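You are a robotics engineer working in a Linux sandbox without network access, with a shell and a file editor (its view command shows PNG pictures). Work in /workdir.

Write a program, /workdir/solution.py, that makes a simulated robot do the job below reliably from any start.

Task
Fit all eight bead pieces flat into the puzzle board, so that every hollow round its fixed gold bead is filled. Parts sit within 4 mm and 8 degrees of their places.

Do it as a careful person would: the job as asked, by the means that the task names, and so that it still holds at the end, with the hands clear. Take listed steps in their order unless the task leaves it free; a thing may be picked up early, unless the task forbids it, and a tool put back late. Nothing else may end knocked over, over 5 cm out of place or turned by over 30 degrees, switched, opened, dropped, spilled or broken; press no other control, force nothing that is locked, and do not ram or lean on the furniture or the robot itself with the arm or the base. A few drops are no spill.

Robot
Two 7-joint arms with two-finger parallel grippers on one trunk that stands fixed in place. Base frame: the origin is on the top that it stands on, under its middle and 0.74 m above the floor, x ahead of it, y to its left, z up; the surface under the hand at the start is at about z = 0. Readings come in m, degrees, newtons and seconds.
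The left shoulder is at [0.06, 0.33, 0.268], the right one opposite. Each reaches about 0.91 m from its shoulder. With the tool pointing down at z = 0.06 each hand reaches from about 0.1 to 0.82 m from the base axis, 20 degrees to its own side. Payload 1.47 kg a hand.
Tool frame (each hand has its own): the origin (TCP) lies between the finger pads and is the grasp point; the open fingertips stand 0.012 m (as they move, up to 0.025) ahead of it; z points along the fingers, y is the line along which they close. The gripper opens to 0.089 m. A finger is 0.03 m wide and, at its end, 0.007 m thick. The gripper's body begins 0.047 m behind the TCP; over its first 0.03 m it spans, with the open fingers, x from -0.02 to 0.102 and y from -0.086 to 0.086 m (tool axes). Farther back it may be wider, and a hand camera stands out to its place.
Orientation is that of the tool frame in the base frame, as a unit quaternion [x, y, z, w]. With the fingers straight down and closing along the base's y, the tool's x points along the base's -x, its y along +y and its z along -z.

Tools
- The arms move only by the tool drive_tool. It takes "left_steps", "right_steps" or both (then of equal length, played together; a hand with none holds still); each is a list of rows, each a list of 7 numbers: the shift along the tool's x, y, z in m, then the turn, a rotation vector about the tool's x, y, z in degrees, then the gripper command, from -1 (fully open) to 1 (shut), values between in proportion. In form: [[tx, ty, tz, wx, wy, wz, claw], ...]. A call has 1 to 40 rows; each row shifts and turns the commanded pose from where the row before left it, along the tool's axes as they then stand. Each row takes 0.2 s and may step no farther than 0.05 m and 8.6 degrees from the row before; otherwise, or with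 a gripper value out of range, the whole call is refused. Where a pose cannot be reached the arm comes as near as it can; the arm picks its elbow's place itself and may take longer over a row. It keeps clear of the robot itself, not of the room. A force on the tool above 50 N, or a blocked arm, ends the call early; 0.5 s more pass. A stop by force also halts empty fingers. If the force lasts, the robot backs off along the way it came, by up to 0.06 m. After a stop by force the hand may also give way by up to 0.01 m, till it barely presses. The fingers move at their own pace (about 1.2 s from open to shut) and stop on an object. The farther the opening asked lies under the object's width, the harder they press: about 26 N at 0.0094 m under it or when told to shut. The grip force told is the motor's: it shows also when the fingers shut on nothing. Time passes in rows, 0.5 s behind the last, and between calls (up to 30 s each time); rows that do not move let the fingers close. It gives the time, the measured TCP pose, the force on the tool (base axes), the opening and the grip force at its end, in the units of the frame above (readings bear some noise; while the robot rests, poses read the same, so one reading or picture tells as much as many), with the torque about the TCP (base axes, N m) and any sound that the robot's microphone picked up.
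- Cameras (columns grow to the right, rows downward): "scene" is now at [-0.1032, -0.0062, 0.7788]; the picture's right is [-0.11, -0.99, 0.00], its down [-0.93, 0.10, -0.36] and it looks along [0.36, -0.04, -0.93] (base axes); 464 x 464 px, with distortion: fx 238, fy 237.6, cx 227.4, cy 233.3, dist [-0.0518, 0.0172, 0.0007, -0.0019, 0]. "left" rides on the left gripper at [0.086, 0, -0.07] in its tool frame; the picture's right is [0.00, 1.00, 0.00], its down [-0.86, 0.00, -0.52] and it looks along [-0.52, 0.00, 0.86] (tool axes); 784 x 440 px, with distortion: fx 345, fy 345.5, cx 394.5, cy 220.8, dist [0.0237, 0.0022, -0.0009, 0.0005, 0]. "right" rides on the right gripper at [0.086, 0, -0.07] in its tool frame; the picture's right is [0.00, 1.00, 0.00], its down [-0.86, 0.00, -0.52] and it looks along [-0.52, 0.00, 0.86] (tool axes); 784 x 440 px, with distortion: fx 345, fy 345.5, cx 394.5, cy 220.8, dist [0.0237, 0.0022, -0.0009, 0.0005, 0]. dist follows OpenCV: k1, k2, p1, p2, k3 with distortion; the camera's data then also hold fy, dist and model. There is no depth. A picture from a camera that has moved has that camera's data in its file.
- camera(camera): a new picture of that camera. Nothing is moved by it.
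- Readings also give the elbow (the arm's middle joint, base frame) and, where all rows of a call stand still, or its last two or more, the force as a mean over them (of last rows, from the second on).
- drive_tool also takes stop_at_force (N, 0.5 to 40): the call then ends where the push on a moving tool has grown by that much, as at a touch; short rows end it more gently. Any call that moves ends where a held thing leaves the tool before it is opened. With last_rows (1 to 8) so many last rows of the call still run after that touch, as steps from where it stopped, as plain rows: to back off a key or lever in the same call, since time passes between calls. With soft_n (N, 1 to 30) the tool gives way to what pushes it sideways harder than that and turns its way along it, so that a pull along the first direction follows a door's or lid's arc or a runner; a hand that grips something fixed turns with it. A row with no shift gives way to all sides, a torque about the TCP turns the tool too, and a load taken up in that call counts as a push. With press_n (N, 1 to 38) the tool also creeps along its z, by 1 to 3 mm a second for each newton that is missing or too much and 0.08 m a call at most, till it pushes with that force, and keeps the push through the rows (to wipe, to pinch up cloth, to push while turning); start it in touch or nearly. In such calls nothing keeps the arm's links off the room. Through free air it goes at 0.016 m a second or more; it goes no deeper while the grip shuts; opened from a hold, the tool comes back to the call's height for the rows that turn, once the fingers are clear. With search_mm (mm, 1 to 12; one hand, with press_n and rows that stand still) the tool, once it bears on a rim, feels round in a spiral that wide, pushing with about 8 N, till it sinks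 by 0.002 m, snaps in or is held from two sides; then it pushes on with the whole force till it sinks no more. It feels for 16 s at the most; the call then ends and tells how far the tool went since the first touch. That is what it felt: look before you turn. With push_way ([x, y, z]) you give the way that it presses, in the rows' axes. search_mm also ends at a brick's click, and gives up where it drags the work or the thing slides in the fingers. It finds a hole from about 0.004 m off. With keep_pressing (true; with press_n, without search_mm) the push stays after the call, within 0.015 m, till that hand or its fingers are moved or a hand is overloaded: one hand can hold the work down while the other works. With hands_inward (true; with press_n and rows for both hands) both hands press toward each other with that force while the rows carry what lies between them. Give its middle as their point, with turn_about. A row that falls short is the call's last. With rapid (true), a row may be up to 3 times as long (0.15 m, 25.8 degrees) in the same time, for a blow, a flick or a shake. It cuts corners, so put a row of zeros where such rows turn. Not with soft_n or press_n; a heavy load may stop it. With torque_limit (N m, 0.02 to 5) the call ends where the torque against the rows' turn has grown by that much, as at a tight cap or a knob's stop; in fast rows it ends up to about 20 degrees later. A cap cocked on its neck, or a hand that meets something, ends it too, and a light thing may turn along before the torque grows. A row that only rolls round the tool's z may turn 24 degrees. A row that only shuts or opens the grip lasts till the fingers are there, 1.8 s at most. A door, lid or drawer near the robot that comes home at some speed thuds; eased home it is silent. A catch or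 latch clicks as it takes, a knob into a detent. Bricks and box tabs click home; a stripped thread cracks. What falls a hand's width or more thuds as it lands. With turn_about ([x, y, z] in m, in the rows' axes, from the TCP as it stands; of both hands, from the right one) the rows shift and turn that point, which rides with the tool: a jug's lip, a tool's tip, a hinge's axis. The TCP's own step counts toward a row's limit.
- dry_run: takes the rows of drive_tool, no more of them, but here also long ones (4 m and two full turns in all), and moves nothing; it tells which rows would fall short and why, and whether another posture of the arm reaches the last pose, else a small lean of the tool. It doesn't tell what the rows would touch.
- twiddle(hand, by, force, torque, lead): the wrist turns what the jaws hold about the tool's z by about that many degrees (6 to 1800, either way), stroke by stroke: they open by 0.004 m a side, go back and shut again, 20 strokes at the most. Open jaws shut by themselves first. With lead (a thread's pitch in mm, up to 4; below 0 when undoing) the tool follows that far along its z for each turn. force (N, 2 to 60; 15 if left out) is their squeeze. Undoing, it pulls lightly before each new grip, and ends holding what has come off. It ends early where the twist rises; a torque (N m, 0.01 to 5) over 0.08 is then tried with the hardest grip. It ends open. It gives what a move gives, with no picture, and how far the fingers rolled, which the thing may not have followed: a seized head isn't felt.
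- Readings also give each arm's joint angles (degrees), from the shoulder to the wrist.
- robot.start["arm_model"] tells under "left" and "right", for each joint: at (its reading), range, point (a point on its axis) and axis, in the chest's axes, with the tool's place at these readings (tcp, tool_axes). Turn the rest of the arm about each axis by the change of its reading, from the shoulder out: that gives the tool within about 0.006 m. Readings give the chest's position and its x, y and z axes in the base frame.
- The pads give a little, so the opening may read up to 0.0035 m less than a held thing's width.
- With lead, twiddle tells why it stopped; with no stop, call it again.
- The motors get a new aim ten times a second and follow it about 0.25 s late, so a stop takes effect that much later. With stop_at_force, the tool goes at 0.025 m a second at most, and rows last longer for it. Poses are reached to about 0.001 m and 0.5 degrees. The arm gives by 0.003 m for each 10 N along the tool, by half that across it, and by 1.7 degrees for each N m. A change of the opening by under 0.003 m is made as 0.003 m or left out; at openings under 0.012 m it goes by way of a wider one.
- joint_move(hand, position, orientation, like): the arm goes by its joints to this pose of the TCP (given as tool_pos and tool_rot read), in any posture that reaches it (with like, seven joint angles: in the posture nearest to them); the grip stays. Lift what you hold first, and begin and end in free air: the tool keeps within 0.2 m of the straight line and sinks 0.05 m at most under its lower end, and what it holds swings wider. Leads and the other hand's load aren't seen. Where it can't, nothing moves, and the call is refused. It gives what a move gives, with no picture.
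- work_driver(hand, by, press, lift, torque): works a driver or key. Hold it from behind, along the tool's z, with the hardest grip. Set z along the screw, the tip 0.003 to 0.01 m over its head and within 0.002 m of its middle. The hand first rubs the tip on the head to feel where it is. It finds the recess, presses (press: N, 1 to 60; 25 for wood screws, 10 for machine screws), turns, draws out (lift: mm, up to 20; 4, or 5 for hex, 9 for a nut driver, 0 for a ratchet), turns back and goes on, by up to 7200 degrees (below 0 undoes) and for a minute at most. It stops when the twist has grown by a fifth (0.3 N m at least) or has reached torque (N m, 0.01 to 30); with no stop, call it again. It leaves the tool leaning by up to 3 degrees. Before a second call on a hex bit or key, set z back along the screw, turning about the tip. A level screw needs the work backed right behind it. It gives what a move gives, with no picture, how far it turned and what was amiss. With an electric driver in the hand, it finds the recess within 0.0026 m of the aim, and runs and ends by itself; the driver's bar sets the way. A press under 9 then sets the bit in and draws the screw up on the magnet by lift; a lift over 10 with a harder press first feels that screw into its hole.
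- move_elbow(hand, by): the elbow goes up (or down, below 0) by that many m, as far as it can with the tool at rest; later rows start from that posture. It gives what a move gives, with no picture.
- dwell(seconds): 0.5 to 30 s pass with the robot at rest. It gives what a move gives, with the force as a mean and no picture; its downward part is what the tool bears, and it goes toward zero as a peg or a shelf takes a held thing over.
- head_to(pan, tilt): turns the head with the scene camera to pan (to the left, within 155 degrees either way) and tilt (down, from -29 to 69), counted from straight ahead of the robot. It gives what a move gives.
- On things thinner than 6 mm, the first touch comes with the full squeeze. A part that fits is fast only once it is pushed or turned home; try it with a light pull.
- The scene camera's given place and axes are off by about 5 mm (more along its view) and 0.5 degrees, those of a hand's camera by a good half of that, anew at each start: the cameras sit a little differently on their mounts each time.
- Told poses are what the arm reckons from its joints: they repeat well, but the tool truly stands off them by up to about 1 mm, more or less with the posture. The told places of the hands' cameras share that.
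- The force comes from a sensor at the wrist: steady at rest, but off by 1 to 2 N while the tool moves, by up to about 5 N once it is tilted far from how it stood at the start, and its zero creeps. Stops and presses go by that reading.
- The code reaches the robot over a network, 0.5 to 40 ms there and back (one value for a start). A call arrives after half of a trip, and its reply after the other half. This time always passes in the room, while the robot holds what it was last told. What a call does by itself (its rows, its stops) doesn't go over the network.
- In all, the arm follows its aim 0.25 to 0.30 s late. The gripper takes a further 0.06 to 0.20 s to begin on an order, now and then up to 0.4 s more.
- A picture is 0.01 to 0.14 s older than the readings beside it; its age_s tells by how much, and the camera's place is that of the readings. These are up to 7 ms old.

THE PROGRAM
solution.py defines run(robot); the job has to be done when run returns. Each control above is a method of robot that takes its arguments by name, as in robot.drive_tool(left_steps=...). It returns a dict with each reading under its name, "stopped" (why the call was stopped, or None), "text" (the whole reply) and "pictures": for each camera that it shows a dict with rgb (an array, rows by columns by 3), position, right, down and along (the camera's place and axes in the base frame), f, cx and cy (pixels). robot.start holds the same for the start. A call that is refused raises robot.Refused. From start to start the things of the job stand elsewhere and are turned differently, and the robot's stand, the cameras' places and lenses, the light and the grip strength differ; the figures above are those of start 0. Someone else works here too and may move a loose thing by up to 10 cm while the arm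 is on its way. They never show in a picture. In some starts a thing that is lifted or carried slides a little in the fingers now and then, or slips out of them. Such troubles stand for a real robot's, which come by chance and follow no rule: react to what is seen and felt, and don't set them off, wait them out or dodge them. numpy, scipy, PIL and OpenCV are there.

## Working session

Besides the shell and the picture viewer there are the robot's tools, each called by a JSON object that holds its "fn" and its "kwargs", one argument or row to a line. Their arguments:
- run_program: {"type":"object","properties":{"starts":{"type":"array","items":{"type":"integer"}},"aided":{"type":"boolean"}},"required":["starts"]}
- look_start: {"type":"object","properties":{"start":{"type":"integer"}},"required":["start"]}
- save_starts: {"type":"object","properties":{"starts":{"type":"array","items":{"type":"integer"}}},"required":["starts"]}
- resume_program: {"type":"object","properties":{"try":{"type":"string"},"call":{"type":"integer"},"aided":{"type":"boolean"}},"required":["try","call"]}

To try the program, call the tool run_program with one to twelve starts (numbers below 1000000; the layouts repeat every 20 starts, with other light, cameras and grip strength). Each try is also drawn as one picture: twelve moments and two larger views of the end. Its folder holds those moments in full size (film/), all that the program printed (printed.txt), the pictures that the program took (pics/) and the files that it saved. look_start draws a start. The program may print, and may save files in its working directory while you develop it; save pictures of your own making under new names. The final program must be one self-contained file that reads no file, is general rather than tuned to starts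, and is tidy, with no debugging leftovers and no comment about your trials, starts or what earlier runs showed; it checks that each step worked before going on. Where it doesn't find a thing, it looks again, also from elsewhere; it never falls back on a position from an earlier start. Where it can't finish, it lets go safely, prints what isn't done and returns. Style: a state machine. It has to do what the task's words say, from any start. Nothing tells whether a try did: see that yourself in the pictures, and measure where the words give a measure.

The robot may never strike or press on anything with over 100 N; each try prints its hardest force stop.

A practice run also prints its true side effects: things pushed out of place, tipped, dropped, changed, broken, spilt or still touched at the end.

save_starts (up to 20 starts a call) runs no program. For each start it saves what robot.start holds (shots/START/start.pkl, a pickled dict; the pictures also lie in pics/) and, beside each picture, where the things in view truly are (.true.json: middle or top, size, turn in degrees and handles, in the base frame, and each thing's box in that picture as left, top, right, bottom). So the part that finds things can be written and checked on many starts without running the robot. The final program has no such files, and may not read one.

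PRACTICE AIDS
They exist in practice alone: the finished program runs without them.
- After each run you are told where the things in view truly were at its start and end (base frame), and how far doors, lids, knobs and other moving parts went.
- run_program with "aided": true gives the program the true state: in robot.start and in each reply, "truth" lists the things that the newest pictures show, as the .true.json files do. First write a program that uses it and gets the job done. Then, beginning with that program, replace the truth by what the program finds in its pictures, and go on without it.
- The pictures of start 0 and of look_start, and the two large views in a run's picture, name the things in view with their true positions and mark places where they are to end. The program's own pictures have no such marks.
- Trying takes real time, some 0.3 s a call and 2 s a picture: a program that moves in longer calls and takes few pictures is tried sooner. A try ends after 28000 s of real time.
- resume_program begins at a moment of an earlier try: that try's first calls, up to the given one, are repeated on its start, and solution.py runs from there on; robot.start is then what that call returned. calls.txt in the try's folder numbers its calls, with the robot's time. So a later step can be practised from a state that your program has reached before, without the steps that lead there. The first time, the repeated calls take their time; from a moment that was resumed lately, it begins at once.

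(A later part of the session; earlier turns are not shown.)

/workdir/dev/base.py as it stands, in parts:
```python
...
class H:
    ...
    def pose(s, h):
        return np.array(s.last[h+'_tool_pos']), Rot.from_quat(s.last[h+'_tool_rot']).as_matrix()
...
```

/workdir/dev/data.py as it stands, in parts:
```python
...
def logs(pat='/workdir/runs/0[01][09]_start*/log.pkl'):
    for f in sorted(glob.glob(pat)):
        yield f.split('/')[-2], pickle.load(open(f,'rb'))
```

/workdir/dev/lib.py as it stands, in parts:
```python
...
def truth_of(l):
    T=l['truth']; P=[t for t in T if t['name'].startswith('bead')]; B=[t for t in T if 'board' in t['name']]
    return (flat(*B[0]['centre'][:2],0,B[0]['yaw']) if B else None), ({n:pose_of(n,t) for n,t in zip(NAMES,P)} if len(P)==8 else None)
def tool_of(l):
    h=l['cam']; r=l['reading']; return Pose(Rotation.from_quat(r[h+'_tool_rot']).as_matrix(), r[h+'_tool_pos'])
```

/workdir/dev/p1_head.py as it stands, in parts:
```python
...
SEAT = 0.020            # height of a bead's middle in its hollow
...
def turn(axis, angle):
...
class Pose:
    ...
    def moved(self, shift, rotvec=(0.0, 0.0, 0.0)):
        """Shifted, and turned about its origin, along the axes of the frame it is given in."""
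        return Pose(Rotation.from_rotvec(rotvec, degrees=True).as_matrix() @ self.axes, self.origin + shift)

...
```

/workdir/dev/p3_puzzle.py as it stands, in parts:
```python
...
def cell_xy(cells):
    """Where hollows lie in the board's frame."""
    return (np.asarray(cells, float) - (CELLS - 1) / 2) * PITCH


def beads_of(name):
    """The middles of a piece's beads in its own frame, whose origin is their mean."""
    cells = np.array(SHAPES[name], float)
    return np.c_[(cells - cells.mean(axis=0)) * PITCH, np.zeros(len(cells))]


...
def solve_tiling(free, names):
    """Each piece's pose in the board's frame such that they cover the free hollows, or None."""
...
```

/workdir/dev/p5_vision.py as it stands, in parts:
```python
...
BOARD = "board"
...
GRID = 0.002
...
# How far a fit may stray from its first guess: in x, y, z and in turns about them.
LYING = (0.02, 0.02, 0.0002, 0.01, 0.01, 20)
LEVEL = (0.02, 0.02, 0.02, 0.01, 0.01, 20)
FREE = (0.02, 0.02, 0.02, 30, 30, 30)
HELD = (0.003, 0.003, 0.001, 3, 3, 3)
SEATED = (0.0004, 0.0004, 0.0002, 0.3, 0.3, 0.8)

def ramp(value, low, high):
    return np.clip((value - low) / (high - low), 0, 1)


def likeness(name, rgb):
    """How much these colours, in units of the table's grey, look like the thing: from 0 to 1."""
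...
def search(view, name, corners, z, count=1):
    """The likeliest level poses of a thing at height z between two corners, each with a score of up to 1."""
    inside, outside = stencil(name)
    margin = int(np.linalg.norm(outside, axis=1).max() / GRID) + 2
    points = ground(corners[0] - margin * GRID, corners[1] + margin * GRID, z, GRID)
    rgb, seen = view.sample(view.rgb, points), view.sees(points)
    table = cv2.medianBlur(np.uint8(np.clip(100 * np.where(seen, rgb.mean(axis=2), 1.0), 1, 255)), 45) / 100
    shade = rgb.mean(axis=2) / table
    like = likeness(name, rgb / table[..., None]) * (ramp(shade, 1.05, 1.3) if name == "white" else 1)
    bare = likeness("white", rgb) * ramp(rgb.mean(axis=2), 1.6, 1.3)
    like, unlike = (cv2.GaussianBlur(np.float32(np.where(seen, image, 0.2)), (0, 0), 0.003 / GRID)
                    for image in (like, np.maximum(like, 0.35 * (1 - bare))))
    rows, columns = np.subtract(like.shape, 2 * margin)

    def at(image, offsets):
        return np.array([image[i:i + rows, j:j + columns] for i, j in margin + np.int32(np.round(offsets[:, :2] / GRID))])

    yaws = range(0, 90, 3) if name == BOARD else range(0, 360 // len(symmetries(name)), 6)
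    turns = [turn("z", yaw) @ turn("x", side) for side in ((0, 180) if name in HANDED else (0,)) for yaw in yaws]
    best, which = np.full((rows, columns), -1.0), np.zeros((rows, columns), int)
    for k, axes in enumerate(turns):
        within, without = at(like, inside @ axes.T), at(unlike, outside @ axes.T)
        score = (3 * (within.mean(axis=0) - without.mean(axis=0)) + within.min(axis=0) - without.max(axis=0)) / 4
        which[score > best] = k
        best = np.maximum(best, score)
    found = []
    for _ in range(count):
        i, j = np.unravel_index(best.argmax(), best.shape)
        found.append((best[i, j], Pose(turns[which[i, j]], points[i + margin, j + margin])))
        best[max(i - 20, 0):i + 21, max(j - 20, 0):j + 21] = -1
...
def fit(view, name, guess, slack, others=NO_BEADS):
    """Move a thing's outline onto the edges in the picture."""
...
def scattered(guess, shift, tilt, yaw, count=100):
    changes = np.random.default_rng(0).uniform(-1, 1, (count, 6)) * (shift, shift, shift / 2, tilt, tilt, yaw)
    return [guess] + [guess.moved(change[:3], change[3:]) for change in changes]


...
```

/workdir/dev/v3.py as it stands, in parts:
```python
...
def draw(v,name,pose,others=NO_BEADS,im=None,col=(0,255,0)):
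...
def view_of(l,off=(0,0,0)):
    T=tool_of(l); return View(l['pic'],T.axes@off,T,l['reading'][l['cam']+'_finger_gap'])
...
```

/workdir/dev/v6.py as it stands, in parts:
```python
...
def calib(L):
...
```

View /workdir/viz/a.png

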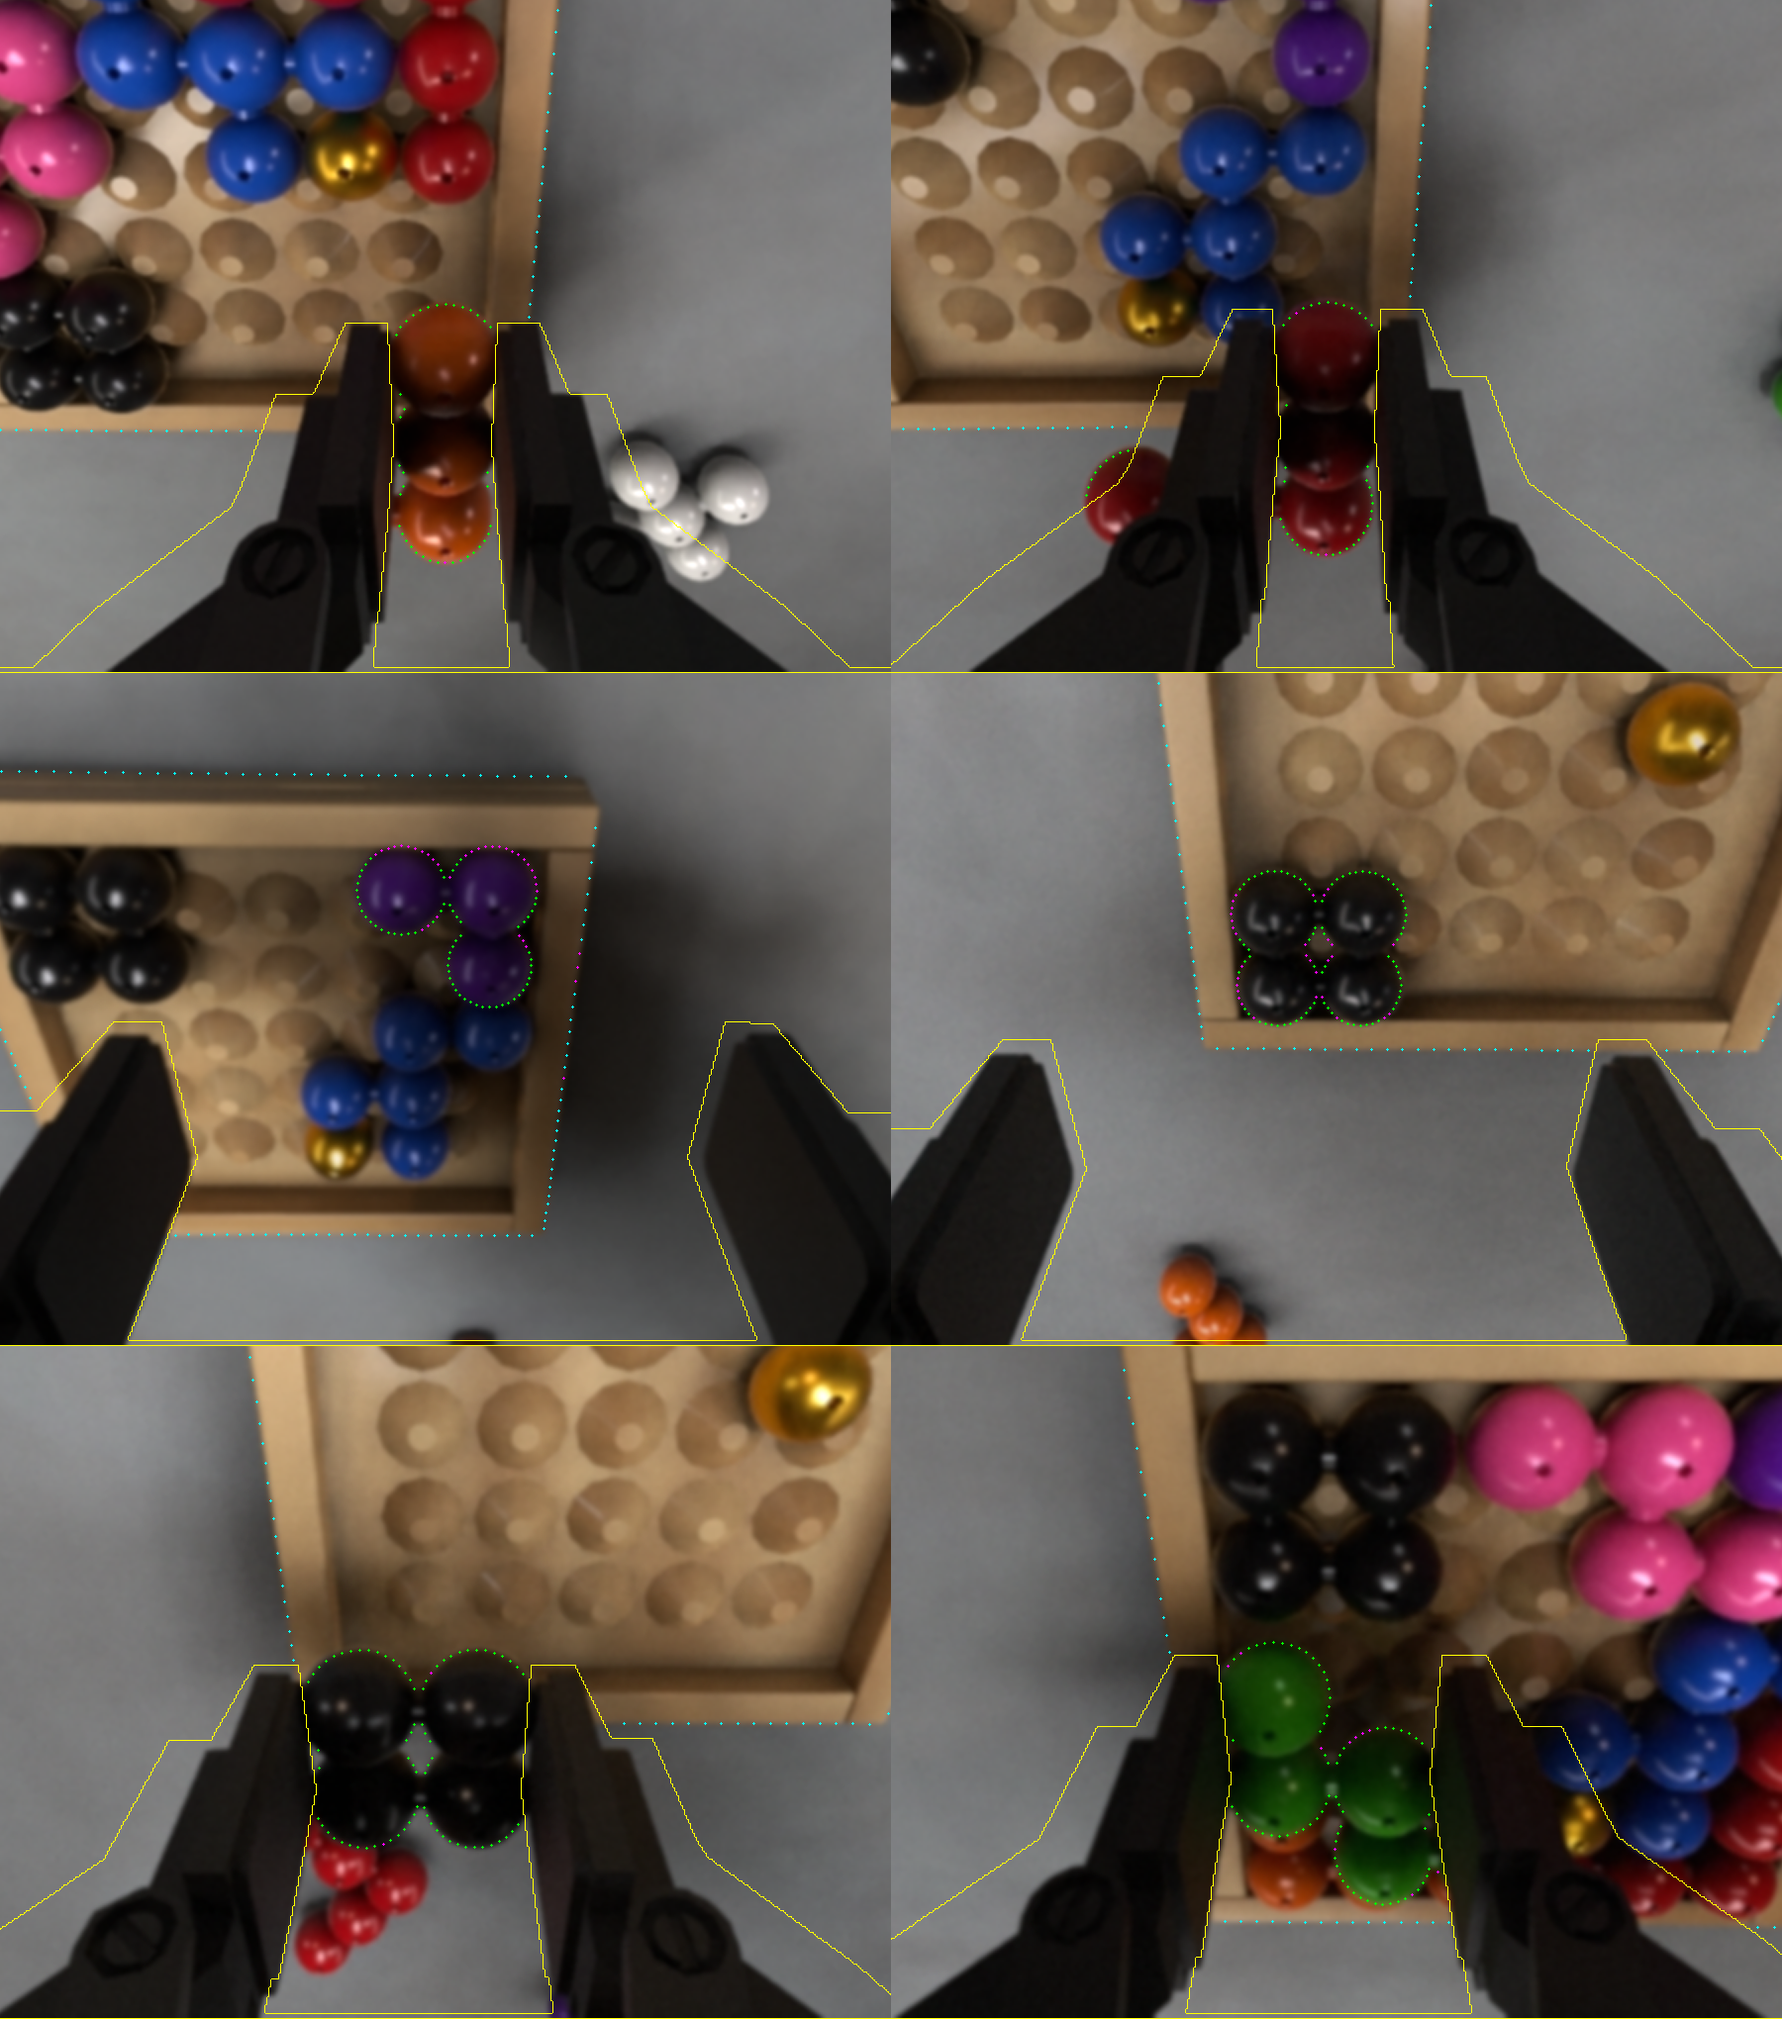

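```bash
cd /workdir/dev; python - <<'EOF'
s=open('p5_vision.py').read()
a=s.index("    table = cv2.medianBlur"); b=s.index("    yaws = range(0, 90, 3)")
s=s[:a]+'''    rgb = rgb * 100 / cv2.medianBlur(np.uint8(np.clip(100 * np.where(seen, rgb.mean(axis=2), 1), 1, 255)), 45)[..., None]
    like = likeness(name, rgb) * (ramp(rgb.mean(axis=2), 1.05, 1.3) if name == "white" else 1)
    like = cv2.GaussianBlur(np.float32(np.where(seen, like, 0.2)), (0, 0), 0.003 / GRID)
    rows, columns = np.subtract(like.shape, 2 * margin)

    def at(offsets):
        return np.array([like[i:i + rows, j:j + columns] for i, j in margin + np.int32(np.round(offsets[:, :2] / GRID))])

'''+s[b:]
s=s.replace("at(like, inside @ axes.T), at(unlike, outside @ axes.T)","at(inside @ axes.T), at(outside @ axes.T)")
s=s.replace("LYING = (0.02, 0.02, 0.0002, 0.01, 0.01, 20)","LYING = (0.02, 0.02, 0.0007, 0.3, 0.3, 20)").replace("LEVEL = (0.02, 0.02, 0.02, 0.01, 0.01, 20)","LEVEL = (0.02, 0.02, 0.02, 0.3, 0.3, 20)")
s=s.replace("SEATED = (0.0004, 0.0004, 0.0002, 0.3, 0.3, 0.8)","SEATED = (0.001, 0.001, 0.0004, 0.7, 0.7, 2)")
open('p5_vision.py','w').write(s)
EOF
cat > v8.py <<'EOF'
from v6 import *
seats=solve_tiling({(x,y) for x in range(6) for y in range(6)}-{(2,4)},NAMES); gold=np.r_[cell_xy((2,4)),SEAT]
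R={}; rng=np.random.default_rng(1); BS=[]
for run,L in logs():
    if len(L)<10: continue
    C=calib(L); placed=[]
    for l in L:
        if l['tag'] not in('done','over','near'): continue
        B,P=truth_of(l); n=l['name']
        if not P or B is None: continue
        v=view_of(l,C[l['cam']]); T=tool_of(l)
        f=fit(v,BOARD,B.moved((.002,-.002,0),(0,0,1)),LYING,P[n]@beads_of(n)); Bf=f.pose
        BS.append([*(T.axes.T@(Bf.origin-B.origin)*1e3),Bf.tilt,f.support])
        if f.support<0.7: print(run,n,l['tag'],'board',np.round(BS[-1],2))
        if l['tag']!='done': continue
        others=Bf@np.vstack([gold]+[seats[m]@beads_of(m) for m in placed])
        def chk(S):
            f=fit(v,n,S,SEATED,others); return f.support,np.linalg.norm(f.pose@beads_of(n)-S@beads_of(n),axis=1).max()*1e3
        S=Bf@seats[n]; R.setdefault('true',[]).append(chk(S))
        if R['true'][-1][0]<0.65 or R['true'][-1][1]>2: print(run,n,np.round(R['true'][-1],2))
        R.setdefault('up5',[]).append(chk(S.moved((0,0,-.005))))
        R.setdefault('up8',[]).append(chk(S.moved((0,0,-.008))))
        for k in range(2):
            a=rng.uniform(0,360); ax=turn('z',a)[:,0]; S2=S.moved(0,ax*10); S2=S2.moved((0,0,SEAT-(S2@beads_of(n))[:,2].max()))
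            R.setdefault('tilt10',[]).append(chk(S2))
            S2=S.moved(0,ax*20); S2=S2.moved((0,0,SEAT-(S2@beads_of(n))[:,2].max()))
            R.setdefault('tilt20',[]).append(chk(S2))
        placed.append(n)
BS=np.array(BS); print('board',BS.mean(0),BS.std(0),np.percentile(BS[:,4],[0,5,25]))
for k,a in R.items():
    a=np.array(a); print(k,len(a),'sup',np.round(np.percentile(a[:,0],[0,5,50,95,100]),2),'disp',np.round(np.percentile(a[:,1],[0,5,50,95,100]),1),'pass',[(s,d,int(((a[:,0]>s)&(a[:,1]<d)).sum())) for s,d in((.5,2),(.6,2),(.55,1.7),(.6,2.5))])
EOF
python v8.py
```

```text
009_start8 white near board [-0.05 -1.13  0.38  0.1   0.63]
010_start106 red near board [ 0.24  0.79 -0.46  0.05  0.5 ]
010_start109 black [0.6  0.82]
010_start109 blue over board [ 1.29  0.27 -0.13  0.06  0.38]
010_start109 purple [0.62 0.92]
010_start116 green over board [ 0.96 -0.92 -0.14  0.01  0.62]
010_start118 blue over board [-1.17  0.04 -0.19  0.08  0.57]
010_start118 blue near board [-1.18 -0.16 -0.37  0.06  0.65]
010_start119 purple over board [-0.66 -0.58 -0.49  0.14  0.67]
010_start119 red near board [-0.01  0.04  0.04  0.01  0.62]
board [ 0.2912 -0.0379 -0.0178  0.0856  0.9498] [0.9272 0.7261 0.2897 0.0656 0.1051] [0.375  0.7135 0.954 ]
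true 63 sup [0.6  0.7  0.86 0.93 0.99] disp [0.3 0.4 0.8 1.5 1.8] pass [(0.5, 2, 63), (0.6, 2, 62), (0.55, 1.7, 61), (0.6, 2.5, 62)]
up5 63 sup [0.16 0.23 0.36 0.51 0.64] disp [0.4 0.7 1.7 2.7 3.3] pass [(0.5, 2, 1), (0.6, 2, 1), (0.55, 1.7, 1), (0.6, 2.5, 1)]
up8 63 sup [0.18 0.21 0.28 0.36 0.38] disp [0.2 0.3 1.  3.  3.4] pass [(0.5, 2, 0), (0.6, 2, 0), (0.55, 1.7, 0), (0.6, 2.5, 0)]
tilt10 126 sup [0.24 0.36 0.52 0.67 0.73] disp [0.2 0.5 1.2 2.1 3.3] pass [(0.5, 2, 66), (0.6, 2, 26), (0.55, 1.7, 39), (0.6, 2.5, 27)]
tilt20 126 sup [0.21 0.25 0.39 0.56 0.62] disp [0.1 0.3 1.1 1.8 2.2] pass [(0.5, 2, 21), (0.6, 2, 1), (0.55, 1.7, 9), (0.6, 2.5, 1)]
```

```bash
cd /workdir/dev; cat > v7.py <<'EOF'
from v6 import *
D=dict(logs()); ims=[]
for run,n,tag in (('010_start109','blue','over'),('010_start106','red','near'),('010_start118','blue','over'),('010_start116','green','over')):
    L=D[run]; C=calib(L); l=[l for l in L if l['tag']==tag and l['name']==n][0]; B,P=truth_of(l); v=view_of(l,C[l['cam']])
    im=draw(v,n,fit(v,n,P[n],HELD).pose); draw(v,BOARD,fit(v,BOARD,B,LYING).pose,P[n]@beads_of(n),im,(0,255,255)); ims.append(im[:,340:1240])
cv2.imwrite('../viz/a.png',np.vstack([np.hstack(ims[i:i+2]) for i in (0,2)])[...,::-1])
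EOF
python v7.py
python - <<'EOF'
s=open('v8.py').read()
s=s.replace("f=fit(v,n,S,SEATED,others); return f.support,np.linalg.norm(f.pose@beads_of(n)-S@beads_of(n),axis=1).max()*1e3","f=fit(v,n,S,SEATED,others); g=max((fit(v,n,x,FREE,others) for x in scattered(S,0.004,15,3,8)),key=lambda f:f.support); return f.support,g.support-f.support")
s=s.replace("((.5,2),(.6,2),(.55,1.7),(.6,2.5))","((.5,.1),(.5,.15),(.5,.2),(.55,.2))").replace("[0,5,50,95,100]),1)","[0,5,50,95,100]),2)").replace("R['true'][-1][1]>2","R['true'][-1][1]>.1")
open('v8.py','w').write(s)
EOF
python v8.py | grep -v board
```

```text
009_start8 black [0.71 0.14]
010_start109 black [0.6  0.11]
010_start109 purple [0.62 0.13]
010_start118 purple [0.82 0.11]
010_start119 black [0.66 0.13]
true 63 sup [0.6  0.7  0.86 0.93 0.99] disp [-0.05 -0.03  0.02  0.11  0.14] pass [(0.5, 0.1, 58), (0.5, 0.15, 63), (0.5, 0.2, 63), (0.55, 0.2, 63)]
up5 63 sup [0.16 0.23 0.36 0.51 0.64] disp [0.07 0.32 0.51 0.65 0.76] pass [(0.5, 0.1, 1), (0.5, 0.15, 1), (0.5, 0.2, 1), (0.55, 0.2, 1)]
up8 63 sup [0.18 0.21 0.28 0.36 0.38] disp [0.24 0.38 0.58 0.72 0.76] pass [(0.5, 0.1, 0), (0.5, 0.15, 0), (0.5, 0.2, 0), (0.55, 0.2, 0)]
tilt10 126 sup [0.24 0.36 0.52 0.67 0.73] disp [0.1  0.17 0.35 0.52 0.67] pass [(0.5, 0.1, 0), (0.5, 0.15, 2), (0.5, 0.2, 10), (0.55, 0.2, 9)]
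tilt20 126 sup [0.21 0.25 0.39 0.56 0.62] disp [0.09 0.22 0.46 0.62 0.71] pass [(0.5, 0.1, 0), (0.5, 0.15, 0), (0.5, 0.2, 4), (0.55, 0.2, 2)]
```

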